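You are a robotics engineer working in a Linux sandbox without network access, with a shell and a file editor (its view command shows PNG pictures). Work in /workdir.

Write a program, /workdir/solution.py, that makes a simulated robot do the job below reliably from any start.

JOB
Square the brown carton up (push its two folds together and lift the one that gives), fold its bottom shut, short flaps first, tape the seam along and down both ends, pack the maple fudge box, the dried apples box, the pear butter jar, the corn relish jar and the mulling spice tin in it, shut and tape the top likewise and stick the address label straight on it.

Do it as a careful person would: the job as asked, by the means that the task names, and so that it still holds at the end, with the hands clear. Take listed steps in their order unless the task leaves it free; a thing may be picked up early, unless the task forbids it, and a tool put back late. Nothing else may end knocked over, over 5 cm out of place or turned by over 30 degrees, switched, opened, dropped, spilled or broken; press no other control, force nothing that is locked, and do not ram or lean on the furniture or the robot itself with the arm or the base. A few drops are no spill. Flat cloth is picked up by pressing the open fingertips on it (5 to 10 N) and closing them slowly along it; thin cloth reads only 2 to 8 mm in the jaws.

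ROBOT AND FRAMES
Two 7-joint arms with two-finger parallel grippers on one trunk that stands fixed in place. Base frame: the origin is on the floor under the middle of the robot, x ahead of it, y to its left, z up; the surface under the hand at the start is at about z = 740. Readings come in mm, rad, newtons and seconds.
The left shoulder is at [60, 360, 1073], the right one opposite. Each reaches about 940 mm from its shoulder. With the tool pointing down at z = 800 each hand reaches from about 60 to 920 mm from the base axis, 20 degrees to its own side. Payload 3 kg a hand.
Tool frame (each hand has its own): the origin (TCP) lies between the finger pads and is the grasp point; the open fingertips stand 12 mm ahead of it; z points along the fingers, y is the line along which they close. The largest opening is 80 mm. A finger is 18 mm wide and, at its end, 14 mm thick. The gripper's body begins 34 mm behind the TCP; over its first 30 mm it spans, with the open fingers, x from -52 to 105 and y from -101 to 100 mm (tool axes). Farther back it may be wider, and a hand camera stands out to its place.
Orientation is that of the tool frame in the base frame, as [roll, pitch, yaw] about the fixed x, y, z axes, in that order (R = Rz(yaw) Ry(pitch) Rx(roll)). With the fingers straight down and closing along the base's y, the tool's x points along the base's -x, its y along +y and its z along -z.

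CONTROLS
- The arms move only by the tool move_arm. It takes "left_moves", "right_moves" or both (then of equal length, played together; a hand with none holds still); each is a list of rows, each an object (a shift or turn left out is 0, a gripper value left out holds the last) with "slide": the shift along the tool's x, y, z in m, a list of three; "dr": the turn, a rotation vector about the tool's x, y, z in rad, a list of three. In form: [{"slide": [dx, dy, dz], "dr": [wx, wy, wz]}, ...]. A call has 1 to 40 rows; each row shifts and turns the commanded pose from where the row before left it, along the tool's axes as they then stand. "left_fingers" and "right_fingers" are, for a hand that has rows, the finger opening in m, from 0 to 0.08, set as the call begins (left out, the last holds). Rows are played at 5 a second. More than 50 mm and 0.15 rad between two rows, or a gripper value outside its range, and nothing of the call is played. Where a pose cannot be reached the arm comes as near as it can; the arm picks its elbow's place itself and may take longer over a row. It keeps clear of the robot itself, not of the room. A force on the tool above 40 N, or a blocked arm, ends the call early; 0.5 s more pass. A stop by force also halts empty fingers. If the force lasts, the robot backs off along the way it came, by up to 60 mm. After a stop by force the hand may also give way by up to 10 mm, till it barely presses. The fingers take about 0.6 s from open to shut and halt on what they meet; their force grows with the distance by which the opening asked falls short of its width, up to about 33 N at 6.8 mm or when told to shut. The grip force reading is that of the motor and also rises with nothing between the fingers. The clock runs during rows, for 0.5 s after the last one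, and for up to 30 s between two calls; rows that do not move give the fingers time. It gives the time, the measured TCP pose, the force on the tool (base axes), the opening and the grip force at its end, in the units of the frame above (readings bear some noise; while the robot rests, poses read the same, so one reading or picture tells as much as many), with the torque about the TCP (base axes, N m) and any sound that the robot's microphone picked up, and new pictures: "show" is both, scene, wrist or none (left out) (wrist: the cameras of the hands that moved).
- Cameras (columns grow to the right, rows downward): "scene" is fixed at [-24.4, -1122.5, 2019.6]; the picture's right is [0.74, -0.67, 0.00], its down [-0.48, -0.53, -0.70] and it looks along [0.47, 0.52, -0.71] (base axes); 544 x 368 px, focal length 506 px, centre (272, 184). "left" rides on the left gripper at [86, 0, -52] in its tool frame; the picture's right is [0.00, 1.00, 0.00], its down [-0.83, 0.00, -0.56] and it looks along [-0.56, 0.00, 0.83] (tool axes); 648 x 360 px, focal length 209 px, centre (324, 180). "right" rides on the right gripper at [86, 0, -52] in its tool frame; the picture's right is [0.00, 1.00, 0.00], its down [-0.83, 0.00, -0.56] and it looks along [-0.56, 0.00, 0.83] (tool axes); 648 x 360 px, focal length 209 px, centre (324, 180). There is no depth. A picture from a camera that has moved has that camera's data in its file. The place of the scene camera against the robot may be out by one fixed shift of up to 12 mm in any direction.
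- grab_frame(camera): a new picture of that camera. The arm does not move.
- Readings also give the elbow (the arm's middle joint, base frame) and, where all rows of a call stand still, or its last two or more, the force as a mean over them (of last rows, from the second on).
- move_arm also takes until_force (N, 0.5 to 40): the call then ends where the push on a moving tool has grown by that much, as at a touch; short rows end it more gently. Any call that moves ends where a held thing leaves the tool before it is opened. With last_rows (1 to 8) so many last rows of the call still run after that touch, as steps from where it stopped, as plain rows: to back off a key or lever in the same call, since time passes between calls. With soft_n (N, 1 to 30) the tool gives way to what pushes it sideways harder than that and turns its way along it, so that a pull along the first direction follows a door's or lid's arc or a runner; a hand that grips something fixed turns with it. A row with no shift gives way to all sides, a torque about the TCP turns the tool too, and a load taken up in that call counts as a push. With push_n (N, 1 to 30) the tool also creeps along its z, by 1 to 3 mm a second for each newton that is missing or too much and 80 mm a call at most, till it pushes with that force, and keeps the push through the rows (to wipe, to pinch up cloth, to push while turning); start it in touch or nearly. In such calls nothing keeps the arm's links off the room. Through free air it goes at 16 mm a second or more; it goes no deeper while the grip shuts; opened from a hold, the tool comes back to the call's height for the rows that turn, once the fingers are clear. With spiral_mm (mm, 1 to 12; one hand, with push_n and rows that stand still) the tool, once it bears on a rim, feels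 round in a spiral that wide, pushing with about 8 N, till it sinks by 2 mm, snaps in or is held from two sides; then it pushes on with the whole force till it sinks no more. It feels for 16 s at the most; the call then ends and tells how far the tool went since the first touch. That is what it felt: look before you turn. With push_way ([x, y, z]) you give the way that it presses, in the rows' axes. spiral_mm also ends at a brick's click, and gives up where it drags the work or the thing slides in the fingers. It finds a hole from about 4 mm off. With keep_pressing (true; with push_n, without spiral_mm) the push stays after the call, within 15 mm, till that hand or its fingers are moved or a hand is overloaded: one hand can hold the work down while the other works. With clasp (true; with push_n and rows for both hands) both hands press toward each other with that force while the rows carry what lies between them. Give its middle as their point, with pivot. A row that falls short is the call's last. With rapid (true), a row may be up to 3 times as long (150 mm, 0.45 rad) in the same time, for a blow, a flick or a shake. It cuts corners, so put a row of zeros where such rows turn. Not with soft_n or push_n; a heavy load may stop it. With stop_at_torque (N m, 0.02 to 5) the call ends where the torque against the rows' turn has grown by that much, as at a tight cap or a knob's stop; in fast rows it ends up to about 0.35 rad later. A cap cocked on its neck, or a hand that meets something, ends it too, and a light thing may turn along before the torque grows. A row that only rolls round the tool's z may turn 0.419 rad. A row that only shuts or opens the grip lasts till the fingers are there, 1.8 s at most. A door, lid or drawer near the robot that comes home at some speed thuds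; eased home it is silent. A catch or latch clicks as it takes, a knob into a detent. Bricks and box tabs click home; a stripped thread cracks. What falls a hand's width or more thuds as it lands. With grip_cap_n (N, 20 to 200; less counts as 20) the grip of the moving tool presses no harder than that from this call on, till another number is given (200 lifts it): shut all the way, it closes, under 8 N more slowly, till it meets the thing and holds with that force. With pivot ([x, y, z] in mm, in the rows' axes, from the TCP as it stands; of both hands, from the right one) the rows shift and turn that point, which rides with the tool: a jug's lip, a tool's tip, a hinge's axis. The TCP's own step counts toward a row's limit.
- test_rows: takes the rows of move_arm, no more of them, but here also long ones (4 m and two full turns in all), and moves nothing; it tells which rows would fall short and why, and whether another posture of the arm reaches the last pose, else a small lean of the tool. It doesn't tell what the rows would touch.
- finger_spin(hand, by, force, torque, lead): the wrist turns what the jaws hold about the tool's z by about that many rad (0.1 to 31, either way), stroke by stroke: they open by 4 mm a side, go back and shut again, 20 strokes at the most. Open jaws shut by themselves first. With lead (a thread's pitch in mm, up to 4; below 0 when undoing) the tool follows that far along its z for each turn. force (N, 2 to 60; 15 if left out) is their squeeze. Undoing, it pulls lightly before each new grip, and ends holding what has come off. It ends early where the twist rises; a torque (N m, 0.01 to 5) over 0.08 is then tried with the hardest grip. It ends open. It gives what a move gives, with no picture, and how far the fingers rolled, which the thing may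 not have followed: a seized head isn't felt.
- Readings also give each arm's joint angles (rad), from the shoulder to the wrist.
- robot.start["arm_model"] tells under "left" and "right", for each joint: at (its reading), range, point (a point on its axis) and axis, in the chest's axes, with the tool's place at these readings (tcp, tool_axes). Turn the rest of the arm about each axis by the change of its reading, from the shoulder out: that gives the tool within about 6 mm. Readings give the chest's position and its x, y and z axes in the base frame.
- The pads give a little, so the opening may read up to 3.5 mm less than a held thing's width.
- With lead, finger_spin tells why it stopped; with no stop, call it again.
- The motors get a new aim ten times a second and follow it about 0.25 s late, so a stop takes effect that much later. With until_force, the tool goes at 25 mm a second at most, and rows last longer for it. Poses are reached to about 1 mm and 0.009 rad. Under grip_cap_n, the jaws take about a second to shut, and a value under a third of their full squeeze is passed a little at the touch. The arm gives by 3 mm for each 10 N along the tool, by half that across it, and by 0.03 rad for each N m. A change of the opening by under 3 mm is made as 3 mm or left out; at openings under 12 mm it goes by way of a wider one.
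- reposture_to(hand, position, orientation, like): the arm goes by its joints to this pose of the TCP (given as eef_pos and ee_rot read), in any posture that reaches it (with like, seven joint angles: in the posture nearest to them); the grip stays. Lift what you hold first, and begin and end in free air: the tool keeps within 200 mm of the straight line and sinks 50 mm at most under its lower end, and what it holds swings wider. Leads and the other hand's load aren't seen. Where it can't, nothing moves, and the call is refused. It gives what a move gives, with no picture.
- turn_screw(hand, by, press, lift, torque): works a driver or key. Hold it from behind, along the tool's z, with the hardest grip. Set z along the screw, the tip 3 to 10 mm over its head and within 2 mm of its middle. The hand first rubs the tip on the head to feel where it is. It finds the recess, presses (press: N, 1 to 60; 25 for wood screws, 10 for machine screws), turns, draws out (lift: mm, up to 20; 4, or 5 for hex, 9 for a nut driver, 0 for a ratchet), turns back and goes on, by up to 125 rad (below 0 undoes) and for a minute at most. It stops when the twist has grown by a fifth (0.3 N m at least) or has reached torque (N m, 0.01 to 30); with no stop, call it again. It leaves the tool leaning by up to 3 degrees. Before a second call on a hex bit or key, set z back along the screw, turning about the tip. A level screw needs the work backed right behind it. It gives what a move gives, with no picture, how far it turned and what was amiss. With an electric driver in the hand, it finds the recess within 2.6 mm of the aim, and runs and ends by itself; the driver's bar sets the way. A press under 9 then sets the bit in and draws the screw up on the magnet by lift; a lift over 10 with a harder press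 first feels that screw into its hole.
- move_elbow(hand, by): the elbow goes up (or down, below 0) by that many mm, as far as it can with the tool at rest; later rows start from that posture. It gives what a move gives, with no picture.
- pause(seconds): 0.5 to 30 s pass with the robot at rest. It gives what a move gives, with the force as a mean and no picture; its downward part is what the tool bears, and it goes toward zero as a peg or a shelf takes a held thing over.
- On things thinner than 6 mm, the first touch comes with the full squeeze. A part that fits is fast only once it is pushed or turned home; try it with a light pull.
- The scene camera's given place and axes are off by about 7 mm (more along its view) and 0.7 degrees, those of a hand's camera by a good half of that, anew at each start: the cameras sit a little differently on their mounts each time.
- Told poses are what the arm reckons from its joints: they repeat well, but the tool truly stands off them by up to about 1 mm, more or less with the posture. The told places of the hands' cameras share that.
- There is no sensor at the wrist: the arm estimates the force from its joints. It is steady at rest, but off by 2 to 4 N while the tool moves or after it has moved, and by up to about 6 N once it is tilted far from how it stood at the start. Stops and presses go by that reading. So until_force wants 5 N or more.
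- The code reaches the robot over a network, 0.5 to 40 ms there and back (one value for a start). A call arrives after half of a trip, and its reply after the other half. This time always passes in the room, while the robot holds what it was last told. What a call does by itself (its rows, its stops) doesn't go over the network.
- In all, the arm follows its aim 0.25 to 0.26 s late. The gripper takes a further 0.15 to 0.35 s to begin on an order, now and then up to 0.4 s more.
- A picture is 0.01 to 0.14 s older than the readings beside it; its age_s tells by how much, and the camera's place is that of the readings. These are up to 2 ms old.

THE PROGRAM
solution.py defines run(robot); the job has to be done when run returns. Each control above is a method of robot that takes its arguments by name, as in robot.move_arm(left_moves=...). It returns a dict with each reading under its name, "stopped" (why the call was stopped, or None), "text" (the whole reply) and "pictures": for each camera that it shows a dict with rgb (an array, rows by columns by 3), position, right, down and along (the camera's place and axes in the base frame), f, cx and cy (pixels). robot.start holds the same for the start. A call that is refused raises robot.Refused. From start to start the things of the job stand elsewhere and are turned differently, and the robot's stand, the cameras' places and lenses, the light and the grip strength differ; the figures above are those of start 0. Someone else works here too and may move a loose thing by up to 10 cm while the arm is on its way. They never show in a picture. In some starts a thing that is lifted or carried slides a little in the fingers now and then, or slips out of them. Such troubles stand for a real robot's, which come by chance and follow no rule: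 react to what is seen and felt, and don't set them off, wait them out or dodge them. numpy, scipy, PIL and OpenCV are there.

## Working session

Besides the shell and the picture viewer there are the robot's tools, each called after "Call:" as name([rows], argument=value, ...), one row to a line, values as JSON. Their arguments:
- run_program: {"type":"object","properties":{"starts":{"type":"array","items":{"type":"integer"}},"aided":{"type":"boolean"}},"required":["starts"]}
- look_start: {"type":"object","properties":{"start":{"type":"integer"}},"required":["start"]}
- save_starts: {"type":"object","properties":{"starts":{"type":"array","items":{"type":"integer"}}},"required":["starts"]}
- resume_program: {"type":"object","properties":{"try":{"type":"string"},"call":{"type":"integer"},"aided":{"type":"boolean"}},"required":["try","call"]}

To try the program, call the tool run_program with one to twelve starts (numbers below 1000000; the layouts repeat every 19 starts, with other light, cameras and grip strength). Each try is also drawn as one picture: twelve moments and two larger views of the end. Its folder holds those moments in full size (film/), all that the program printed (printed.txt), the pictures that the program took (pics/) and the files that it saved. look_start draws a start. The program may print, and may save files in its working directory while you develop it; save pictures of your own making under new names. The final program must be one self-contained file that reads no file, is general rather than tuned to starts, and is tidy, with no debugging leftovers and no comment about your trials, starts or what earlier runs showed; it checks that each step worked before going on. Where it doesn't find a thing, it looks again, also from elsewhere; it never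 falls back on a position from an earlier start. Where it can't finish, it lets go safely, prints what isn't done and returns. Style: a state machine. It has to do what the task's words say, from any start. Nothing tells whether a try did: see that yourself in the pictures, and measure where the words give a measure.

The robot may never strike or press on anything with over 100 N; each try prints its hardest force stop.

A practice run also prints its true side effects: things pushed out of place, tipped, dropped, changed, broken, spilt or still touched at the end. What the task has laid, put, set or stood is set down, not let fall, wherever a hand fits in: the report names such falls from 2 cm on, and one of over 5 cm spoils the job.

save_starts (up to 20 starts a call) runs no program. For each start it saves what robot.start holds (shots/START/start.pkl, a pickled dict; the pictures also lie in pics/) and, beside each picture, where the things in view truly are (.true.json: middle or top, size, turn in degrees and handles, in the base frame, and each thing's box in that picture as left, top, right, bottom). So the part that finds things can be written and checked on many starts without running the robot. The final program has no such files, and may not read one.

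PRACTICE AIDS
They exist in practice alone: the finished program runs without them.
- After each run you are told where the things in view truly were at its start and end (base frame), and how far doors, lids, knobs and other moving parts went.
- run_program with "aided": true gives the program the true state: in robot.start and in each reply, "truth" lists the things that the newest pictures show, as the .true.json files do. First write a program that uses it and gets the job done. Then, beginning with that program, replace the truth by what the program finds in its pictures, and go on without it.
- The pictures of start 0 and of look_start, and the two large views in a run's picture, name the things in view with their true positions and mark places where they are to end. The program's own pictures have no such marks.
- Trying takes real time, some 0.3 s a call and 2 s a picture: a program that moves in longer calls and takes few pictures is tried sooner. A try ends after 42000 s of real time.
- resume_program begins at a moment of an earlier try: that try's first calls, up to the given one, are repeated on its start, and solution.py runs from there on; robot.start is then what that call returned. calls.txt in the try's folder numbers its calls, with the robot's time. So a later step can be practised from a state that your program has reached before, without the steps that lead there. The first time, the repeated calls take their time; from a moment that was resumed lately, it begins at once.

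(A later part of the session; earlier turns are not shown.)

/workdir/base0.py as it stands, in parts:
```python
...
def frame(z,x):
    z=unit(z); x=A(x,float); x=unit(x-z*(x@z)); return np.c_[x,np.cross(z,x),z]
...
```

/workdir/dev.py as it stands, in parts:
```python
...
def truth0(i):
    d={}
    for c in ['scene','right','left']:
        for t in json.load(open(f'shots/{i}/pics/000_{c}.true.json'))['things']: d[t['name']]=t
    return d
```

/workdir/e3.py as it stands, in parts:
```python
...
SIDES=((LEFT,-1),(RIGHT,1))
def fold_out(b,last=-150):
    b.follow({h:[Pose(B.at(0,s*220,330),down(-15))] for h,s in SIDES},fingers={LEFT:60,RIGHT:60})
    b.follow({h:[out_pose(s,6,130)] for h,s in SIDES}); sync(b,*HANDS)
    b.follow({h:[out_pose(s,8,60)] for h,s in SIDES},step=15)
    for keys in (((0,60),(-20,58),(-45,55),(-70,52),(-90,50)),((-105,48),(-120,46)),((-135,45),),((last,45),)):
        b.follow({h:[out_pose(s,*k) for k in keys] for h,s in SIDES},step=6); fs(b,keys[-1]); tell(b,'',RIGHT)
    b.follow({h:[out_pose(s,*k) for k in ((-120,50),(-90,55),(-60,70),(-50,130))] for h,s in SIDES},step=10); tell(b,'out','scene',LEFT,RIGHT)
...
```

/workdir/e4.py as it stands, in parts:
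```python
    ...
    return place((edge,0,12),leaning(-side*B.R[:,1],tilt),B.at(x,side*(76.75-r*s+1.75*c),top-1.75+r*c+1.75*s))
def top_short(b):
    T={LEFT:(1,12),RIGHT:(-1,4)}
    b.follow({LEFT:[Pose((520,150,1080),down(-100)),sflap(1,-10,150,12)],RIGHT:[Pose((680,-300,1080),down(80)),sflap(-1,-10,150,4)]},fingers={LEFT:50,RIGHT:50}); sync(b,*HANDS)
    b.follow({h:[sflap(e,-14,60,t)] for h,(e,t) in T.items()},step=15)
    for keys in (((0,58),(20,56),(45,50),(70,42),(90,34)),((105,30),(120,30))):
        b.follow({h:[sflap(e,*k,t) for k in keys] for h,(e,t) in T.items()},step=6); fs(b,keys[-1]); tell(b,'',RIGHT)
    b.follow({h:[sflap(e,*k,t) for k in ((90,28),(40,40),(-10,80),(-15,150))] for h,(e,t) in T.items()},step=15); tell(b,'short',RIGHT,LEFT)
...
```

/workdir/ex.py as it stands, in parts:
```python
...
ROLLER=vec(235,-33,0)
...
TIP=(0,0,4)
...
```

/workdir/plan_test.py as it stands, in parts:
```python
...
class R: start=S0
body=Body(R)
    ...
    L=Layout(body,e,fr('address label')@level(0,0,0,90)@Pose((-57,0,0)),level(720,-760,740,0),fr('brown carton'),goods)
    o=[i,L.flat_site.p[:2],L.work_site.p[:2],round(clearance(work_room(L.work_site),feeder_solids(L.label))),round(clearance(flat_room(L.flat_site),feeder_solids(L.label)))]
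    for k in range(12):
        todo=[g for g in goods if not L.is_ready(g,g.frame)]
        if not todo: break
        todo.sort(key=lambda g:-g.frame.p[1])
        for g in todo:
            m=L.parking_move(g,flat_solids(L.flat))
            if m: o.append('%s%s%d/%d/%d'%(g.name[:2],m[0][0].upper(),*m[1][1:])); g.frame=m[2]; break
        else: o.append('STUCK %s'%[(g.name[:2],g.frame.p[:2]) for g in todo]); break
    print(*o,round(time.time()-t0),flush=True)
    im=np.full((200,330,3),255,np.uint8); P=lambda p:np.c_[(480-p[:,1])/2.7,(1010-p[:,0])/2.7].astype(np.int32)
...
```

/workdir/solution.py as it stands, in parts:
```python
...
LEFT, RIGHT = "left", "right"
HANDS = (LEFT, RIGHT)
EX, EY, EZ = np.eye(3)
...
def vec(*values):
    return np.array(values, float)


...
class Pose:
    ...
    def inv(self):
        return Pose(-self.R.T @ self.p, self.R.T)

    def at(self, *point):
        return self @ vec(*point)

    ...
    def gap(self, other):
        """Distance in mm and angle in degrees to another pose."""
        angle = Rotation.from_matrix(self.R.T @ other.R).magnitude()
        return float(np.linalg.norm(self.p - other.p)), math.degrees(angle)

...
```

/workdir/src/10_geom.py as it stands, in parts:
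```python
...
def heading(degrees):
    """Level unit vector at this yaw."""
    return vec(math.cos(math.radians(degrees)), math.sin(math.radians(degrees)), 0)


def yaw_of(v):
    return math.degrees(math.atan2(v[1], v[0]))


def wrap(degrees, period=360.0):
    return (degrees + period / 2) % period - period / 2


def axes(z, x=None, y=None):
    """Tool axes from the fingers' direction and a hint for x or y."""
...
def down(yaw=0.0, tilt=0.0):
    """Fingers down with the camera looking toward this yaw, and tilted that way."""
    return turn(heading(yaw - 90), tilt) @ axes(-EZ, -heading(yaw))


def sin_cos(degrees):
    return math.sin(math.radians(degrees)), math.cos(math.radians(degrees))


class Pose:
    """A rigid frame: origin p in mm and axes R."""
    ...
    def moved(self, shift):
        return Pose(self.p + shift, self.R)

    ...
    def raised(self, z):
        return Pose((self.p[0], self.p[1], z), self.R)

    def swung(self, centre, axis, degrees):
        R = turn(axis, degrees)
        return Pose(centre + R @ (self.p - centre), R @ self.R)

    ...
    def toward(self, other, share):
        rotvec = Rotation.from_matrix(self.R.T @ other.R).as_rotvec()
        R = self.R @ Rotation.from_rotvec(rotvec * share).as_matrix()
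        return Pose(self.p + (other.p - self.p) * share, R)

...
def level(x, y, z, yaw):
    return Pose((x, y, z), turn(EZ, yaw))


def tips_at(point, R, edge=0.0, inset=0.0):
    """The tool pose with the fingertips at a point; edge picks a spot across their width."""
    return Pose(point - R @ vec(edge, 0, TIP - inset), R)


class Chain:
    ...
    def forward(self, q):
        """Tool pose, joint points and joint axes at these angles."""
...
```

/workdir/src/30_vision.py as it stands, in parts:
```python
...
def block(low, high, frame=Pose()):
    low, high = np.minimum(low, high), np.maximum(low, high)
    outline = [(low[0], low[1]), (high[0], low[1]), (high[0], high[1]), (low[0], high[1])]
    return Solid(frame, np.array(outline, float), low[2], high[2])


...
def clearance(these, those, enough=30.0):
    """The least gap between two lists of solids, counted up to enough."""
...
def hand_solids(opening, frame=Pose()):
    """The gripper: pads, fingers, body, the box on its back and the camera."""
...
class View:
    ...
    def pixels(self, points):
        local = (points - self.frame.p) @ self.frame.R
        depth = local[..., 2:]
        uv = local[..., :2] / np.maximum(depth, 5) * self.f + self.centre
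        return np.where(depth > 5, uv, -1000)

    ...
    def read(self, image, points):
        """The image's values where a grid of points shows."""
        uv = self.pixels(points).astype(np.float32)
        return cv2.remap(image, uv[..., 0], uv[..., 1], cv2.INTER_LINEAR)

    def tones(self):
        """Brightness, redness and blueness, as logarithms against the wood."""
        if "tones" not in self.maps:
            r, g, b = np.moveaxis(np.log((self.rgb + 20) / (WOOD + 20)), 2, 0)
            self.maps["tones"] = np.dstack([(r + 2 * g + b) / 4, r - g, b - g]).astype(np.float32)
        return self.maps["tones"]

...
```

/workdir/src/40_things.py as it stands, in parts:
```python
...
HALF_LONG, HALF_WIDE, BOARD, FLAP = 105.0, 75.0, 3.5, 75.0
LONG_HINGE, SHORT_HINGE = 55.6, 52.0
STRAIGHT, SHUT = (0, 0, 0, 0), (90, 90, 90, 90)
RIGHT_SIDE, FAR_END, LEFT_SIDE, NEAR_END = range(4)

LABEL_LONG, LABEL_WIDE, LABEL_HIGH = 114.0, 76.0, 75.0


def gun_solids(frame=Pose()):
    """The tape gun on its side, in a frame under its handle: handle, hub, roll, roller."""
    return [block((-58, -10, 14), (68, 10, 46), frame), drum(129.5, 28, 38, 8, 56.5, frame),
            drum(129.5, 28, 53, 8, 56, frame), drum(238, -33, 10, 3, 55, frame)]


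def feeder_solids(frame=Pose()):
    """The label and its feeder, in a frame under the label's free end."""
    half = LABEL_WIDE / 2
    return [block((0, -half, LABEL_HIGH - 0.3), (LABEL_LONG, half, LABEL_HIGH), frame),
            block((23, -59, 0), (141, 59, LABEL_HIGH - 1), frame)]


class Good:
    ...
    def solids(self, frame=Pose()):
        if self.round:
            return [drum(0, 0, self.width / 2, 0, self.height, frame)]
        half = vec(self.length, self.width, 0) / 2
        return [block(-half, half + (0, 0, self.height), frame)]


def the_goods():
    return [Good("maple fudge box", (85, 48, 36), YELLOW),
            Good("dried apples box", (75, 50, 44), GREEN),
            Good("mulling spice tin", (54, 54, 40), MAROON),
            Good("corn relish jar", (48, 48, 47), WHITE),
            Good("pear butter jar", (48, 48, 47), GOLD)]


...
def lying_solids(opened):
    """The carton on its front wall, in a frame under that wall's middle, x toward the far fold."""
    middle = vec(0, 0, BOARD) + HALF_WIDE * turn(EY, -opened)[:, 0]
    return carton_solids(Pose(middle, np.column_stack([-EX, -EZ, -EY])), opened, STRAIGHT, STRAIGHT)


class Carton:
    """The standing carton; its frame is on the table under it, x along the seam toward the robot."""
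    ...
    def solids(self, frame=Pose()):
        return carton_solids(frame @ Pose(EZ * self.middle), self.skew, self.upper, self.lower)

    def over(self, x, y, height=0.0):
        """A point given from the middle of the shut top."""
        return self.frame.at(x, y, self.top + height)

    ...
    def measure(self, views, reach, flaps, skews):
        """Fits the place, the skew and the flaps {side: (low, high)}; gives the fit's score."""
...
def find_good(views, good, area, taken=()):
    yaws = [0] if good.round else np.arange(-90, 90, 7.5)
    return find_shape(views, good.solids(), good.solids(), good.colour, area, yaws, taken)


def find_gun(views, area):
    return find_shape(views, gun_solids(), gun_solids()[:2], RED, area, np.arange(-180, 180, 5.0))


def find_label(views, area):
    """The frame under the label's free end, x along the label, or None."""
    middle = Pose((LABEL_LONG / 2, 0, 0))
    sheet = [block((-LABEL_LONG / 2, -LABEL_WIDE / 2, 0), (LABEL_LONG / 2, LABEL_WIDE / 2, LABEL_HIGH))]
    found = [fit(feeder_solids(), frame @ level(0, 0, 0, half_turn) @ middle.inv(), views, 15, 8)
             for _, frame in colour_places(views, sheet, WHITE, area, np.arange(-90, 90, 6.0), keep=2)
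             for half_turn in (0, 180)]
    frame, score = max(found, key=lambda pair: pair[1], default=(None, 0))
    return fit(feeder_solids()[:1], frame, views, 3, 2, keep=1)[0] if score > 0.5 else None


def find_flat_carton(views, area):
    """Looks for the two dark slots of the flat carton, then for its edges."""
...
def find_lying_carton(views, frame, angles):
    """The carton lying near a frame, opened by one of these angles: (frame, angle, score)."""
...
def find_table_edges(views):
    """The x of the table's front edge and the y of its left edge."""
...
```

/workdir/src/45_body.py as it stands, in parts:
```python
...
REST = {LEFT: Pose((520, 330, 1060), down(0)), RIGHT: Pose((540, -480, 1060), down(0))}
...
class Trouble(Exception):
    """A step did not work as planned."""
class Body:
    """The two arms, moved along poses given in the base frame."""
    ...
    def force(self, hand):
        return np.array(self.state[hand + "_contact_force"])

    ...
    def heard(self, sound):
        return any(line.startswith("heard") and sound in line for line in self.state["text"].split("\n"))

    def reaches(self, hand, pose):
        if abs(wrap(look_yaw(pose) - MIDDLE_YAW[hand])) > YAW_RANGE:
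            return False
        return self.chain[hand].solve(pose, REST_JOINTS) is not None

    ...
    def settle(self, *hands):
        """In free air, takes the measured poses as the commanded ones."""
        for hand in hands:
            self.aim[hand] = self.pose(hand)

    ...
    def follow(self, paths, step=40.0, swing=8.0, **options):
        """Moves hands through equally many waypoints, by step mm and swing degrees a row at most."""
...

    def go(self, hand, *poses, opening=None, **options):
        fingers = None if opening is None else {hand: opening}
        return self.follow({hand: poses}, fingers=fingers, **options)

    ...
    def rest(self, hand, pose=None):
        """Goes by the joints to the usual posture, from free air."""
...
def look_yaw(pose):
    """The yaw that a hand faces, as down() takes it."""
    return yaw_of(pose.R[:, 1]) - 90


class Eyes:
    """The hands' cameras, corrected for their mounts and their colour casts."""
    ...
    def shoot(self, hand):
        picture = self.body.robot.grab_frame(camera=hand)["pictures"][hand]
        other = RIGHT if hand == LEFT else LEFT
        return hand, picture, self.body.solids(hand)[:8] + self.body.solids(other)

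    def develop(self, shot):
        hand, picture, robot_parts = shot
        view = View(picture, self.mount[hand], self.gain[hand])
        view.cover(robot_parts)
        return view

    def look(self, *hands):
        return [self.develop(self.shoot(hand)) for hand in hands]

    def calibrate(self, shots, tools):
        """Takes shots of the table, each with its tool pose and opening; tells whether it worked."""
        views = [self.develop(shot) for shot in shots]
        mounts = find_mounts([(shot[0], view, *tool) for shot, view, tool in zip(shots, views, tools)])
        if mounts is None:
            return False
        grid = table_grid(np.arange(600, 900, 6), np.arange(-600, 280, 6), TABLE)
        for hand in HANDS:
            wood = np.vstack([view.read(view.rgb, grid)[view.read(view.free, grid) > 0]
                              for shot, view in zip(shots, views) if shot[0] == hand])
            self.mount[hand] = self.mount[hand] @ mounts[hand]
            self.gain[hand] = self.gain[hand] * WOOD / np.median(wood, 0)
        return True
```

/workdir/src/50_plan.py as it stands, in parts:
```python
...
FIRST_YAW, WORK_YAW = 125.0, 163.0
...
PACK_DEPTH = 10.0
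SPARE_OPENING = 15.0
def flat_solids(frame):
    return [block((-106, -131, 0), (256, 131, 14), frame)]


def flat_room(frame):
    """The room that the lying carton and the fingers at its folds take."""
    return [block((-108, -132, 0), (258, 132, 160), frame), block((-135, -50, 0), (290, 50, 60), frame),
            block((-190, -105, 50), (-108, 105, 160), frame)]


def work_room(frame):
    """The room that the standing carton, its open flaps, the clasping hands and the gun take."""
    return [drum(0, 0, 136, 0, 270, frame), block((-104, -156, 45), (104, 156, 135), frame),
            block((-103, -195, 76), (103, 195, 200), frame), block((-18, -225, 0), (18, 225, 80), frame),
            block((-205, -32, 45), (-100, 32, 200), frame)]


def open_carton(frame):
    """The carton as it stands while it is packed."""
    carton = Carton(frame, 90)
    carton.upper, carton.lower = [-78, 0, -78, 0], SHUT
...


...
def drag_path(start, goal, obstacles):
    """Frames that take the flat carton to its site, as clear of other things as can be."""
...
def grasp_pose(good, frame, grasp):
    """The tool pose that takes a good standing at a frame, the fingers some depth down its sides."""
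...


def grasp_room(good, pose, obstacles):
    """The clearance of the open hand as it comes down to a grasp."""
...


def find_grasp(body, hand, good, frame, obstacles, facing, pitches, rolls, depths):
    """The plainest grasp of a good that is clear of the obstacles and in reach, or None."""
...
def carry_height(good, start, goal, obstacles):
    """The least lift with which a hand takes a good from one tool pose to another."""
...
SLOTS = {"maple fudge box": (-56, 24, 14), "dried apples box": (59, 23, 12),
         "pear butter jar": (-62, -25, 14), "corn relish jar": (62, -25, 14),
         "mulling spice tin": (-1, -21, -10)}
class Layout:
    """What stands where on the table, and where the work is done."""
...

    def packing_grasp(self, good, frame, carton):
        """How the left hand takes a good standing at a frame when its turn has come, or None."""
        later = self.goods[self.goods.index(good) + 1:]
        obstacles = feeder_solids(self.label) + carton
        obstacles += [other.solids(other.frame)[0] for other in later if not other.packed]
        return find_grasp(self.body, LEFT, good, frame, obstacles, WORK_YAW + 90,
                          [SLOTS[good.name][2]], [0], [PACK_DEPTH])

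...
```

```bash
cd /workdir; python3 - <<'E'
s=open('src/50_plan.py').read()
a=s.index('    def packing_grasp')
s=s[:a]+'''    def packing_grasp(self, good, carton):
        """How the left hand takes a good when its turn to be packed has come, or None."""
        later = self.goods[self.goods.index(good) + 1:]
        obstacles = feeder_solids(self.label) + carton
        obstacles += [other.solids(other.frame)[0] for other in later if not other.packed]
        return find_grasp(self.body, LEFT, good, good.frame, obstacles, WORK_YAW + 90,
                          [SLOTS[good.name][2]], [0], [PACK_DEPTH])

    def is_ready(self, good):
        """Whether a good is out of the way and can be packed from where it stands."""
        return (clearance(good.solids(good.frame), self.kept_free) > 8
                and self.packing_grasp(good, open_carton(self.work_site)) is not None)

    def would_be_ready(self, goods, moved, spot):
        moved.frame, before = spot, moved.frame
        ready = all(self.is_ready(good) for good in goods)
        moved.frame = before
        return ready

    def parking_grasp(self, hands, good, frame, obstacles):
        """The first of these hands that can take a good and its grasp, or None."""
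        for hand in hands:
            grasp = find_grasp(self.body, hand, good, frame, obstacles, -40 if hand == LEFT else 30,
                               (0, 10, 20, 30, 40), (0, -12, 12), (22, 15))
            if grasp:
                return hand, grasp
        return None

    def free_spots(self, good, obstacles, near, yaw):
        """Places with room round them for a good and the fingers, the nearest to a point first."""
        spots = [level(x, y, TABLE, yaw) for x in np.arange(self.front + good.width / 2 + 20, 860, 12)
                 for y in np.arange(self.left - good.length / 2 - 12, -250, -12)]
        spots.sort(key=lambda spot: np.linalg.norm((spot.p - near) * (0.6, 1, 0)))
        for side in (26, 16):
            half = vec(good.length / 2 + 10, good.width / 2 + side, 0)
            for spot in spots:
                if clearance([block(-half, half + (0, 0, 80), spot)], obstacles, 1.0) > 0:
                    yield spot

    def parking_move(self, good, carton):
        """How to carry a good to where it is ready, or to the left hand: (hand, grasp, spot), or None."""
        obstacles = self.obstacles(but=good) + carton
        hand, grasp = self.parking_grasp(HANDS, good, good.frame, obstacles) or (None, None)
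        if hand is None:
            return None
        if hand == LEFT:
            spots = self.free_spots(good, obstacles, self.work_site.at(40, -330, 0), WORK_YAW + 90)
            spots = (spot for spot in spots if clearance(good.solids(spot), self.kept_free) > 12)
        else:
            spots = self.free_spots(good, obstacles, vec(self.front + 120, 0, TABLE), 0)
        ready = [good] + [other for other in self.goods if not other.packed and self.is_ready(other)]
        for spot in itertools.islice(spots, 200):
            pose = grasp_pose(good, spot, grasp._replace(yaw=spot.yaw, roll=0))
            if grasp_room(good, pose, obstacles) > 5 and self.body.reaches(hand, pose):
                if hand == LEFT and self.would_be_ready(ready, good, spot):
                    return hand, grasp, spot
                if hand == RIGHT and self.parking_grasp([LEFT], good, spot, obstacles):
                    return hand, grasp, spot
        return None

    def sliding_move(self, good, carton):
        """How to draw a good out of a tight place by its top: (hand, tool pose, shift), or None."""
        obstacles = self.obstacles(but=good) + carton
        shifts = [heading(180 + side) * mm for mm in (45, 75, 105) for side in (0, 30, -30, 60, -60)]
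        shift = next((shift for shift in shifts if good.frame.p[0] + shift[0] > self.front + 50
                      and all(clearance(good.solids(good.frame.moved(shift * t)), obstacles) > 4 for t in (0.5, 1))
                      and self.parking_grasp(HANDS, good, good.frame.moved(shift), obstacles)), None)
        if shift is None:
            return None
        end = good.frame.R[:, 0] * -np.sign(good.frame.R[0, 0]) * (good.length - good.width) * 0.7
        for pitch, share, hand, side in itertools.product((0, 10, 20), (0, 0.5, 1), HANDS, (0, 45, -45, 90, -90)):
            point = good.frame.at(0, 0, good.height) + end * share
            yaw = yaw_of(point - self.body.chain[hand].points[1]) + side
            pose = tips_at(point, down(yaw, pitch), edge=9 if pitch else 0)
            fingers = [part for at in (pose, pose.moved(shift)) for part in hand_solids(0, at)]
            if clearance(fingers, obstacles) > 5 and self.body.reaches(hand, pose.moved(-EZ * 4)):
                return hand, pose, shift
        return None
'''
open('src/50_plan.py','w').write(s)
t=open('plan_test.py').read().replace("L.is_ready(g,g.frame)","L.is_ready(g)").replace("        else: o.append('STUCK %s'%[(g.name[:2],g.frame.p[:2]) for g in todo]); break","""        else:
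            for g in todo:
                m=L.sliding_move(g,flat_solids(L.flat))
                if m: o.append('slide %s %s %s %d'%(g.name[:2],m[0],m[2][:2],m[1].gap(Pose(R=down(look_yaw(m[1]))))[1])); g.frame=g.frame.moved(m[2]); break
            else: o.append('STUCK %s'%[(g.name[:2],g.frame.p[:2]) for g in todo]); break""").replace("o=[i,L.flat_site.p[:2],L.work_site.p[:2],round(clearance(work_room(L.work_site),feeder_solids(L.label))),round(clearance(flat_room(L.flat_site),feeder_solids(L.label)))]","o=[i]")
open('plan_test.py','w').write(t)
E
rm -f v/a.png; python3 - < plan_test.py | sed 's#0/0/22##g'
```

```text
0 muL drL0/0/15 coL maL peL 1
1 drL muL coL3 peL slide ma left [-45.   0.] 0 maL0/12/22 5
2 drL10/-12/22 coL maL peL 1
3 muL coL peL slide ma right [-105.    0.] 19 maL30/-12/15 5
4 muL drL peL maL 1
5 muL maL coL peL 1
6 coL muL1 maR10/12/22 maL peL 2
7 peL maL muR1 muL coL 5
8 muL drL coL maL0/12/22 peL 1
9 drL coL maL 1
10 muL peL coL maR10/12/22 maL slide dr left [-45.   0.] 0 drL0/12/22 5
11 muL drL maL coL peL2 1
12 drL0/12/22 muL peL maL coR40/12/15 coL 13
13 muL maL10/12/22 peL 1
14 coL maL1 peL 1
15 coL peL1 STUCK [('ma', array([879., -28.]))] 4
16 drL coL peL maL0/12/22 1
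17 maL20/12/15 coL peR30/-12/22 peL 8
18 peL coL maL 1
```

```bash
cd /workdir; cat > /tmp/b.py <<'E'
exec(open('plan_test.py').read().split('ims=[]')[0])
T=truth0(15); fr=lambda n:level(*T[n]['centre'][:2],740,T[n]['yaw'])
g=the_goods()[0]; g.frame=fr(g.name); F=feeder_solids(fr('address label')@level(0,0,0,90)@Pose((-57,0,0)))+flat_solids(fr('brown carton'))
for pitch in (20,21,22):
  for x in (849,853,857):
    P=tips_at(vec(x,-30,772),down(22.6,pitch),edge=9); print(pitch,x,body.reaches(RIGHT,P),round(clearance(hand_solids(0,P.moved(EZ*4)),F),1),end=' | ')
print()
for mm in (45,75,105):
  for side in (0,30,60):
    s=heading(180+side)*mm; print(mm,side,[round(clearance(g.solids(g.frame.moved(s*t)),F)) for t in (.5,1)],Layout.parking_grasp(type('L',(),{'body':body}),HANDS,g,g.frame.moved(s),F))
E
python3 - < /tmp/b.py
```

```text
20 849 True 3.0 | 20 853 False 3.0 | 20 857 False 3.0 | 21 849 True 2.6 | 21 853 True 2.2 | 21 857 False 2.6 | 22 849 True 2.1 | 22 853 True 1.7 | 22 857 True 2.1 | 
45 0 [18, 18] None
45 30 [29, 30] ('right', Grasp(yaw=4.0, pitch=10, roll=12, depth=15))
45 60 [30, 23] ('right', Grasp(yaw=4.0, pitch=20, roll=12, depth=15))
75 0 [18, 19] None
75 30 [30, 15] ('right', Grasp(yaw=4.0, pitch=0, roll=12, depth=22))
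75 60 [29, -1] ('right', Grasp(yaw=4.0, pitch=10, roll=0, depth=15))
105 0 [19, 19] ('left', Grasp(yaw=4.0, pitch=30, roll=0, depth=22))
105 30 [28, -2] ('left', Grasp(yaw=4.0, pitch=20, roll=-12, depth=15))
105 60 [17, -14] ('right', Grasp(yaw=4.0, pitch=10, roll=0, depth=15))
```

```bash
cd /workdir; python3 - <<'E'
s=open('src/50_plan.py').read()
s=s.replace("itertools.product((0, 10, 20), (0, 0.5, 1), HANDS, (0, 45, -45, 90, -90)):","itertools.product((0, 10, 20), (0, 0.6, 1.15), HANDS, (0, 45, -45)):").replace("clearance(fingers, obstacles) > 5 and","clearance(fingers, obstacles) > 2.5 and")
s=s.replace('''        shift = next((shift for shift in shifts if good.frame.p[0] + shift[0] > self.front + 50
                      and all(clearance(good.solids(good.frame.moved(shift * t)), obstacles) > 4 for t in (0.5, 1))
                      and self.parking_grasp(HANDS, good, good.frame.moved(shift), obstacles)), None)
        if shift is None:
            return None
''','''        for shift in shifts:
            way = [good.solids(good.frame.moved(shift * share))[0] for share in (0.5, 1)]
            if good.frame.p[0] + shift[0] > self.front + 50 and clearance(way, obstacles) > 4:
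                if self.parking_grasp(HANDS, good, good.frame.moved(shift), obstacles):
                    break
        else:
            return None
''').replace("for mm in (45, 75, 105)","for mm in (55, 80, 105)")
open('src/50_plan.py','w').write(s)
s=open('src/40_things.py').read()
s=s.replace('''def find_label(views, area):''','''def find_handle(view, tool):
    """How the gun's red handle lies in the jaws: the tool's shift along its x and z, and its pitch."""
    red = np.tanh((view.tones()[..., 1] - 0.55) * 5)
    handle = gun_solids()[0].wire

    def misfit(slide):
        uv = view.pixels(tool @ gun_grip(slide).inv() @ handle)
        hull = cv2.convexHull((np.clip(uv[uv[:, 0] != -1000], -3000, 3000) * 16).astype(np.int32))
        mask = cv2.fillConvexPoly(np.zeros(red.shape, np.uint8), hull, 255, cv2.LINE_AA, 4)
        return -float((mask * red).sum())

    first = min((vec(0, z, pitch) for z in range(-30, 9, 3) for pitch in (-10, 0, 10)), key=misfit)
    options = {"initial_simplex": first + 3 * np.eye(4, 3), "xatol": 0.1, "fatol": np.inf}
    return optimize.minimize(misfit, first, method="Nelder-Mead", options=options).x


def find_label(views, area):''')
s=s.replace('''def feeder_solids(''','''def gun_grip(slide=(0, 0, 0)):
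    """The tool's pose in the gun's frame, after a slide as find_handle gives it."""
    return Pose((48, 0, 29.5), down(0)) @ Pose((slide[0], 0, slide[1]), turn(EY, slide[2]))


def feeder_solids(''')
s=s.replace("LABEL_LONG, LABEL_WIDE, LABEL_HIGH = 114.0, 76.0, 75.0","LABEL_LONG, LABEL_WIDE, LABEL_HIGH = 114.0, 76.0, 75.0\nROLLER = vec(238, -33, 29.5)")
open('src/40_things.py','w').write(s)
E
cat > src/60_skills.py <<'E'


# ---------------------------------------------------------------- skills

# Where the two hands look at the table from: x, y, z, yaw and tilt.
STATIONS = [((620, 150, 1010, 0, 0), (620, -380, 1010, 0, 0)),
            ((700, 130, 960, -80, -20), (700, -480, 960, -80, -20)),
            ((620, -20, 960, 60, 5), (700, -450, 960, 80, 5)),
            ((600, 270, 940, -25, 0), (670, -600, 950, 0, 0)),
            ((640, 140, 930, -10, 10), (700, -230, 950, 25, 10))]
LOW_HOVER = 820.0
GUN_UP = Pose((650, -520, 1060), down(0))
GUN_ASIDE = GUN_UP.swung(GUN_UP.p, EX, 75)


def other_hand(hand):
    return RIGHT if hand == LEFT else LEFT


def around(frame, reach):
    x, y, _ = frame.p
    return x - reach, x + reach, y - reach, y + reach


def within(a, b, mm, degrees):
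    distance, angle = a.gap(b)
    return distance <= mm and angle <= degrees


def require(condition, otherwise):
    if not condition:
        raise Trouble(otherwise)


class Skills:
    """What the robot knows of the table, and the moves that the steps of the job share."""

    def __init__(self, robot):
        self.body = Body(robot)
        self.eyes = Eyes(self.body)
        self.layout = self.carton = None
        self.held = {}
        self.handle_seen, self.gun_slide = np.zeros(3), np.zeros(3)

    @property
    def free_height(self):
        """A height of the TCP at which a hand passes over everything."""
        return TABLE + self.carton.top + FLAP + 45 if self.carton else 880.0

    def travel(self, poses, **options):
        self.body.travel(poses, self.free_height, **options)

    def stand_by(self, *hands):
        away = {hand: REST[hand] for hand in hands if not within(self.body.aim[hand], REST[hand], 15, 10)}
        if away:
            self.travel(away, fingers=dict.fromkeys(away, 80))
        for hand in away:
            self.body.rest(hand)

    def visit(self, station):
        """Takes both hands to a station and gives their shots."""
        poses = {hand: Pose((x, y, max(z, self.free_height)), down(yaw, tilt))
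                 for hand, (x, y, z, yaw, tilt) in zip(HANDS, station)}
        self.travel(poses, fingers=dict.fromkeys(HANDS, 80))
        return [self.eyes.shoot(hand) for hand in HANDS]

    # ---- the goods

    def carton_room(self):
        return self.carton.solids(self.carton.frame) if self.carton else flat_solids(self.layout.flat)

    def see_good(self, good, views, reach):
        """Finds a good near where it last stood; tells whether it did."""
        frame = find_good(views, good, around(good.frame, reach), self.layout.obstacles(but=good))
        if frame:
            good.frame = level(*frame.p, good.frame.yaw + (0 if good.round else wrap(frame.yaw - good.frame.yaw, 180)))
        return frame is not None

    def come_over(self, hand, good, pose, opening):
        """Hovers over a good; gives the pose corrected for where it is, or None if it was moved."""
        planned = good.frame
        self.stand_by(other_hand(hand))
        self.travel({hand: pose.raised(LOW_HOVER)}, fingers={hand: opening})
        require(self.see_good(good, self.eyes.look(hand), 110), "the %s is not where it was" % good.name)
        return good.frame @ planned.inv() @ pose if within(good.frame, planned, 7, 7) else None

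    def take(self, hand, good, grasp):
        """Closes a hand on a good; tells whether it did."""
        pose = self.come_over(hand, good, grasp_pose(good, good.frame, grasp), good.width + SPARE_OPENING)
        if pose is None:
            return False
        require(self.body.go(hand, pose.raised(LOW_HOVER), pose, step=10, until_force=12),
                "the fingers met something over the %s" % good.name)
        width = self.body.grip(hand, 0, grip_cap_n=20)
        require(abs(width - good.width + 2) < 6, "the %s is not in the jaws" % good.name)
        self.held[hand] = good, pose
        return True

    def still_holds(self, hand):
        good, _ = self.held[hand]
        require(self.body.width(hand) > good.width - 12, "the %s has slipped out" % good.name)

    def set_down(self, hand, pose):
        """Lowers the held good from above a pose till it stands, lets go and rises."""
        good, _ = self.held[hand]
        self.still_holds(hand)
        self.body.go(hand, pose.moved(EZ * 16), step=15)
        self.body.go(hand, pose.moved(-EZ * 2), step=3, until_force=7)
        self.body.grip(hand, good.width + SPARE_OPENING, grip_cap_n=200)
        del self.held[hand]
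        self.body.go(hand, self.body.aim[hand].raised(LOW_HOVER + 15), step=15)

    def park(self, good, hand, grasp, spot):
        if self.take(hand, good, grasp):
            start, goal = self.body.aim[hand], grasp_pose(good, spot, grasp._replace(yaw=spot.yaw, roll=0))
            lift = 200 if self.carton else carry_height(good, start, goal, self.layout.obstacles(but=good))
            self.body.shift(hand, EZ * 25, step=8)
            self.body.travel({hand: goal.moved(EZ * lift)}, start.p[2] + lift, step=25)
            good.frame = spot
            self.set_down(hand, goal)
            require(self.see_good(good, self.eyes.look(hand), 50), "the %s is not where it was put" % good.name)

    def draw_out(self, good, hand, pose, shift):
        pose = self.come_over(hand, good, pose, 0)
        if pose:
            self.body.go(hand, pose.raised(LOW_HOVER), pose.moved(EZ * 4), step=10, until_force=12)
            self.body.go(hand, pose.moved(-EZ * 3), pose.moved(shift - EZ * 3), step=4)
            self.body.go(hand, self.body.aim[hand].raised(LOW_HOVER + 15), step=15)
            good.frame = good.frame.moved(shift / 2)
            require(self.see_good(good, self.eyes.look(hand), 80), "the %s is not where it was drawn" % good.name)

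    def make_ready(self, goods):
        """Moves one of these goods toward a place from which it can be packed."""
        for plan, move in ((self.layout.parking_move, self.park), (self.layout.sliding_move, self.draw_out)):
            for good in goods:
                how = plan(good, self.carton_room())
                if how:
                    return move(good, *how)
        raise Trouble("there is no way to move the %s" % goods[0].name)

    # ---- the carton

    def see_flat(self, views):
        """Finds the flat carton near where it last lay; tells whether it has stayed there."""
        before = self.layout.flat
        frame, score = fit(lying_solids(2), before, views, 110, 15, 10.0)
        require(score > 0.25, "the flat carton is not where it was")
        self.layout.flat = frame
        return within(frame, before, 8, 4)

    def see_lying(self, views, angles):
        """Finds the lying carton and gives how far it stands open."""
        self.layout.flat, opened, score = find_lying_carton(views, self.layout.flat, angles)
        require(score > 0.25, "the lying carton is not where it was")
        return opened

    def see_carton(self, views, flaps=None, skews=(0,)):
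        """Measures the standing carton; tells whether it has stayed where it was."""
        before = self.carton.frame
        score = self.carton.measure(views, 110, flaps or {}, skews)
        if score < 0.25:
            self.carton.frame = before
            raise Trouble("the carton does not stand where it did")
        return within(self.carton.frame, before, 8, 4)

    def watch_pose(self, hand):
        """A pose from which a hand looks down at the carton over one of its corners."""
        carton, side = self.carton, 1 if hand == RIGHT else -1
        height = max(carton.top + 130, self.free_height - TABLE)
        return Pose(carton.frame.at(-130 * side, 120 * side, height), down(carton.frame.yaw - 131 + 90 * side))

    def watch(self, flaps=None, skews=(0,)):
        """Measures the carton from two opposite corners, and gives the views."""
        self.travel({hand: self.watch_pose(hand) for hand in HANDS}, fingers=dict.fromkeys(HANDS, 80))
        views = self.eyes.look(*HANDS)
        self.see_carton(views, flaps, skews)
        return views

    def approach(self, hovers, fingers):
        """Brings hands to poses that go by the carton's place; tells whether it has stayed there."""
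        self.travel(hovers, fingers=fingers)
        return self.see_carton(self.eyes.look(*HANDS))

    def on_flap(self, side, angle, radius, tilt, along=0.0):
        """The pose with the fingertips on the outer face of an upper flap, were it at this angle."""
        edge = np.interp(angle + tilt - 90, (-8, 8), (-9, 9))
        return tips_at(self.carton.on_flap(side, angle, radius, along), down(self.carton.inward(side), tilt), edge)

    def carry_by_flap(self, side, goal):
        """Pinches an upright flap with the right hand and takes the carton to a goal."""
        carton, body = self.carton, self.body

        def pinch(radius):
            angle = carton.upper[side]
            return Pose(carton.on_flap(side, angle, radius, face=0), down(carton.inward(side) + 90))

        self.stand_by(LEFT)
        if self.approach({RIGHT: pinch(110)}, {RIGHT: 40}):
            require(body.go(RIGHT, pinch(110), pinch(60), step=10, until_force=10), "the fingers met the flap's edge")
            require(2 < body.grip(RIGHT, 0) < 6, "the flap is not in the jaws")
            start = body.aim[RIGHT]
            end = goal @ carton.frame.inv() @ start
            body.go(RIGHT, start.moved(EZ * 3), end.moved(EZ * 3), end, step=10, swing=4)
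            carton.frame = goal
            body.grip(RIGHT, 40)
            body.shift(RIGHT, EZ * 60, step=20)

    def draw_by_top(self, goal):
        """Presses on the shut top with the right hand and draws the carton to a goal."""
        carton, body = self.carton, self.body

        def palm(height):
            return tips_at(carton.over(0, 0, height), down(carton.frame.yaw - 180))

        self.stand_by(LEFT)
        if self.approach({RIGHT: palm(70)}, {RIGHT: 80}):
            body.go(RIGHT, palm(70), palm(8), step=20)
            body.go(RIGHT, palm(-6), step=4)
            carton.frame = goal
            body.go(RIGHT, palm(-6), step=8, swing=3)
            body.go(RIGHT, palm(60), step=15)

    # ---- the tape gun

    def see_gun(self, views):
        """Finds the gun near where it last lay; tells whether it has stayed there."""
        before = self.layout.gun
        frame, score = fit(gun_solids(), before, views, 110, 15)
        require(score > 0.4, "the tape gun is not where it was")
        self.layout.gun = frame
        return within(frame, before, 8, 4)

    def see_handle(self):
        view, = self.eyes.look(RIGHT)
        return find_handle(view, self.body.pose(RIGHT))

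    def gun_sits_well(self):
        """Measures how far the gun has slid in the jaws."""
        require(self.body.width(RIGHT) > 15, "the tape gun has slipped out")
        slide = self.see_handle() - self.handle_seen
        if np.abs(slide - self.gun_slide).max() > 1.5:
            self.gun_slide = slide
        return np.abs(self.gun_slide).max() < 6

    def lay_gun_down(self):
        body, pose = self.body, self.layout.gun @ gun_grip(self.gun_slide)
        body.go(RIGHT, pose.moved(EZ * 15), step=12)
        body.go(RIGHT, pose.moved(-EZ), step=3, until_force=12)
        body.grip(RIGHT, 55)
        del self.held[RIGHT]
        body.go(RIGHT, body.aim[RIGHT].raised(860), step=20)

    def return_gun(self):
        """Takes the gun from free air to its place."""
        self.body.go(RIGHT, GUN_ASIDE, GUN_UP, step=20, swing=4)
        self.gun_sits_well()
        self.body.go(RIGHT, (self.layout.gun @ gun_grip(self.gun_slide)).moved(EZ * 70), step=20, swing=4)
        self.body.settle(RIGHT)
        self.gun_sits_well()
        self.lay_gun_down()

    def take_gun(self):
        """Lifts the gun by its handle and swings it out; takes it anew if it slides."""
        body = self.body
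        for _ in range(6):
            for height in (920, 835):
                body.travel({RIGHT: (self.layout.gun @ gun_grip()).raised(height)}, height, fingers={RIGHT: 55})
                stayed = self.see_gun(self.eyes.look(RIGHT))
            if not stayed:
                continue
            pose = self.layout.gun @ gun_grip()
            require(body.go(RIGHT, pose.raised(835), pose, step=10, until_force=12), "the fingers met the tape gun")
            require(abs(body.grip(RIGHT, 0, grip_cap_n=200) - 22) < 3, "the tape gun is not in the jaws")
            self.held[RIGHT] = None, pose
            self.handle_seen, self.gun_slide = self.see_handle(), np.zeros(3)
            body.shift(RIGHT, EZ * 30, step=5)
            if not self.gun_sits_well():
                self.lay_gun_down()
                continue
            body.go(RIGHT, pose.raised(850), GUN_UP, step=14, swing=3)
            body.go(RIGHT, GUN_ASIDE, swing=4)
            if self.gun_sits_well():
                return
            self.return_gun()
        raise Trouble("the tape gun does not stay in the jaws")

    def roller_pose(self, x, height, lean):
        """The pose that has the gun's roller at a point along the seam, the gun leaning forward."""
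        seam = self.carton.frame.R[:, 0]
        s, c = sin_cos(lean)
        R = axes(np.cross(EZ, seam), -EZ * c - seam * s)
        return Pose(self.carton.over(x, 0, height) - R @ ROLLER, R) @ gun_grip(self.gun_slide)

    def roll(self, *points, step=4.0, swing=3.0):
        self.body.go(RIGHT, *(self.roller_pose(*point) for point in points), step=step, swing=swing)

    def bear_on(self, point, lean, way, lag):
        """Advances the roller till it lags behind its aim; gives the aim that presses by this lag."""
        point, way = vec(*point), vec(*way)
        for _ in range(8):
            self.roll((*point, lean), step=3)
            roller = self.body.pose(RIGHT) @ gun_grip(self.gun_slide).inv() @ ROLLER
            behind = (point - (self.carton.frame.inv() @ roller - EZ * self.carton.top)[[0, 2]]) @ way
            if behind > 0.55 * lag:
                return point + way * (lag - behind)
            point = point + way * 3
        raise Trouble("the roller does not meet the carton")
E
cat > src/70_job.py <<'E'


# ---------------------------------------------------------------- the job

ENDS = {LEFT: NEAR_END, RIGHT: FAR_END}
SIDES = {LEFT: LEFT_SIDE, RIGHT: RIGHT_SIDE}
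STEPS = ("square the carton up", "fold the bottom shut", "tape the bottom", "pack the goods",
         "fold the top shut", "tape the top", "stick the label on")


def nip(frame, along, height, pitch=40.0):
    """The pose with the fingertips at the edge of a sheet that runs along the x of a frame."""
    s, c = sin_cos(pitch)
    return tips_at(frame.at(along, 0, height), axes(frame.R[:, 0] * c - EZ * s, frame.R[:, 1]))


def clasp(frame, height, rolled, dip, gap):
    """The poses of two hands whose fingertips are a gap away from the long walls."""
    across = frame.R[:, 1]
    reach = HALF_WIDE + BOARD + gap + 9 * abs(sin_cos(dip)[0])
    return {hand: tips_at(frame.at(0, side * reach, height),
                          turn(across, -rolled) @ down(yaw_of(-side * across), 90 - dip))
            for hand, side in ((LEFT, -1), (RIGHT, 1))}


class Job(Skills):
    """The state machine: each state does one step, checks it and gives the name of the next."""

    def __init__(self, robot):
        super().__init__(robot)
        self.state = "survey"
        self.troubles = collections.Counter()
        self.visits = collections.Counter()
        self.done = set()
        self.shots, self.tools = [], []
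        self.opened = 0.0

    def step(self):
        state = self.state
        self.visits[state] += 1
        try:
            require(self.visits[state] <= 30, "the step does not come to an end")
            self.state = getattr(self, state)()
        except (Trouble, self.body.robot.Refused) as trouble:
            print("%s: %s" % (state.replace("_", " "), trouble))
            self.troubles[state] += 1
            self.state = "give_up"

    def give_up(self):
        print("Not done: " + "; ".join(step for step in STEPS if step not in self.done))

    # ---- making room

    def survey(self):
        """Looks at the table, from one more place each time, and plans where the work is done."""
        seen = len(self.shots) // 2
        for station in STATIONS[seen:max(3, seen + 1)]:
            self.shots += self.visit(station)
            self.tools += [(self.body.pose(hand), self.body.width(hand)) for hand in HANDS]
        require(self.eyes.calibrate(self.shots, self.tools), "the cameras do not see the finger pads")
        views = [self.eyes.develop(shot) for shot in self.shots]
        front, left = find_table_edges(views)
        area = front, 950, -500, left
        label, flat = find_label(views, area), find_flat_carton(views, area)
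        gun = find_gun(views, (front, 950, -900, -300))
        require(label and flat and gun, "the label, the carton or the tape gun is not in sight")
        taken, goods = feeder_solids(label) + gun_solids(gun), the_goods()
        for good in goods:
            good.frame = find_good(views, good, area, taken)
            require(good.frame, "the %s is not in sight" % good.name)
            taken += good.solids(good.frame)
        self.layout = Layout(self.body, (front, left), label, gun, flat, goods)
        self.shots = []
        return "clear"

    def clear(self):
        """Moves one good out of the way, till all stand where they can be packed from."""
        goods = [good for good in self.layout.goods if not self.layout.is_ready(good)]
        if not goods:
            return "drag"
        self.make_ready(sorted(goods, key=lambda good: -good.frame.p[1]))
        return "clear"

    def drag(self):
        """Draws the flat carton to where its near flaps stand out over the table's edge."""
        layout, body = self.layout, self.body

        def palm(frame, height):
            return tips_at(frame.at(110, 0, height), down(frame.yaw + 90))

        self.stand_by(LEFT)
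        self.travel({RIGHT: palm(layout.flat, 160)}, fingers={RIGHT: 80})
        self.see_flat(self.eyes.look(RIGHT))
        off = layout.flat_site.inv() @ layout.flat
        if abs(off.p[0]) < 12 and abs(off.p[1]) < 5 and abs(off.yaw) < 3:
            return "square"
        body.go(RIGHT, palm(layout.flat, 70))
        if self.see_flat(self.eyes.look(RIGHT)):
            require(body.go(RIGHT, palm(layout.flat, 22), step=10, until_force=12), "the fingers met something")
            body.go(RIGHT, palm(layout.flat, 5), step=4)
            path = drag_path(layout.flat, layout.flat_site, layout.obstacles())
            body.go(RIGHT, *(palm(frame, 5) for frame in path), step=12, swing=3)
            layout.flat = layout.flat_site
            body.go(RIGHT, palm(layout.flat, 50), step=15)
        return "drag"

    # ---- squaring up

    def at_fold(self, hand, x, height, tilt=0.0):
        """The pose with the fingertips against a fold of the lying carton."""
        flat = self.layout.flat
        return tips_at(flat.at(x, 0, height), down(flat.yaw + (180 if hand == RIGHT else 0), tilt), edge=-9)

    def lifting_fold(self, opened, inward=0.0):
        """The pose that has the right fold raised by an angle."""
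        s, c = sin_cos(opened)
        radius = np.interp(opened, (80, 100), (150, 140))
        lower = np.interp(opened, (80, 100), (7, -3))
        return self.at_fold(RIGHT, HALF_LONG - inward + radius * c + BOARD * s, radius * s - lower)

    def square(self):
        """Pushes the two folds together and lifts the right one, which gives."""
        body = self.body

        def push(keys, **options):
            return body.follow({LEFT: [self.at_fold(LEFT, *left) for left, _ in keys],
                                RIGHT: [self.at_fold(RIGHT, *right) for _, right in keys]}, **options)

        def arc(angles):
            tilts = [min(28, angle / 2) for angle in angles]
            inward = np.interp(angles, (18, 30, 45), (12, 7, 5))
            body.follow({LEFT: [self.at_fold(LEFT, -110, 1 + 9 * tilt / 28, tilt) for tilt in tilts],
                         RIGHT: [self.lifting_fold(*key) for key in zip(angles, inward)]}, step=12, swing=4)

        self.travel({LEFT: self.at_fold(LEFT, -122, 70), RIGHT: self.at_fold(RIGHT, 272, 70)},
                    fingers=dict.fromkeys(HANDS, 60))
        if not self.see_flat(self.eyes.look(*HANDS)):
            return "drag"
        require(push([((-122, 70), (272, 70)), ((-120, 6), (270, 6))], step=10, until_force=12),
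                "the fingers met something beside the carton")
        push([((-112, 3, -1), (260, 2, 2)), ((-108, -2, -1), (254, 2, 2)), ((-108, -2, -1), (224, 2, 2))], step=2)
        require(body.force(RIGHT) @ self.layout.flat.R[:, 0] > 12, "the folds are not between the hands")
        push([((-108, 0.3 * tilt - 2, tilt), (224, height, -tilt)) for height, tilt in
              ((2, 0), (6, 0), (10, 1), (15, 2), (20, 3), (25, 4), (30, 6), (40, 9))], step=2, swing=1)
        arc(np.arange(21, 76, 3))
        arc(np.arange(72, 23, -3))
        push([((-125, 12, 10), (262, 58, 0)), ((-135, 140, 0), (280, 140, 0))], step=15)
        self.opened = self.see_lying(self.eyes.look(*HANDS), np.arange(2, 50, 6))
        require(self.opened > 14, "the carton has not opened")
        return "stand"

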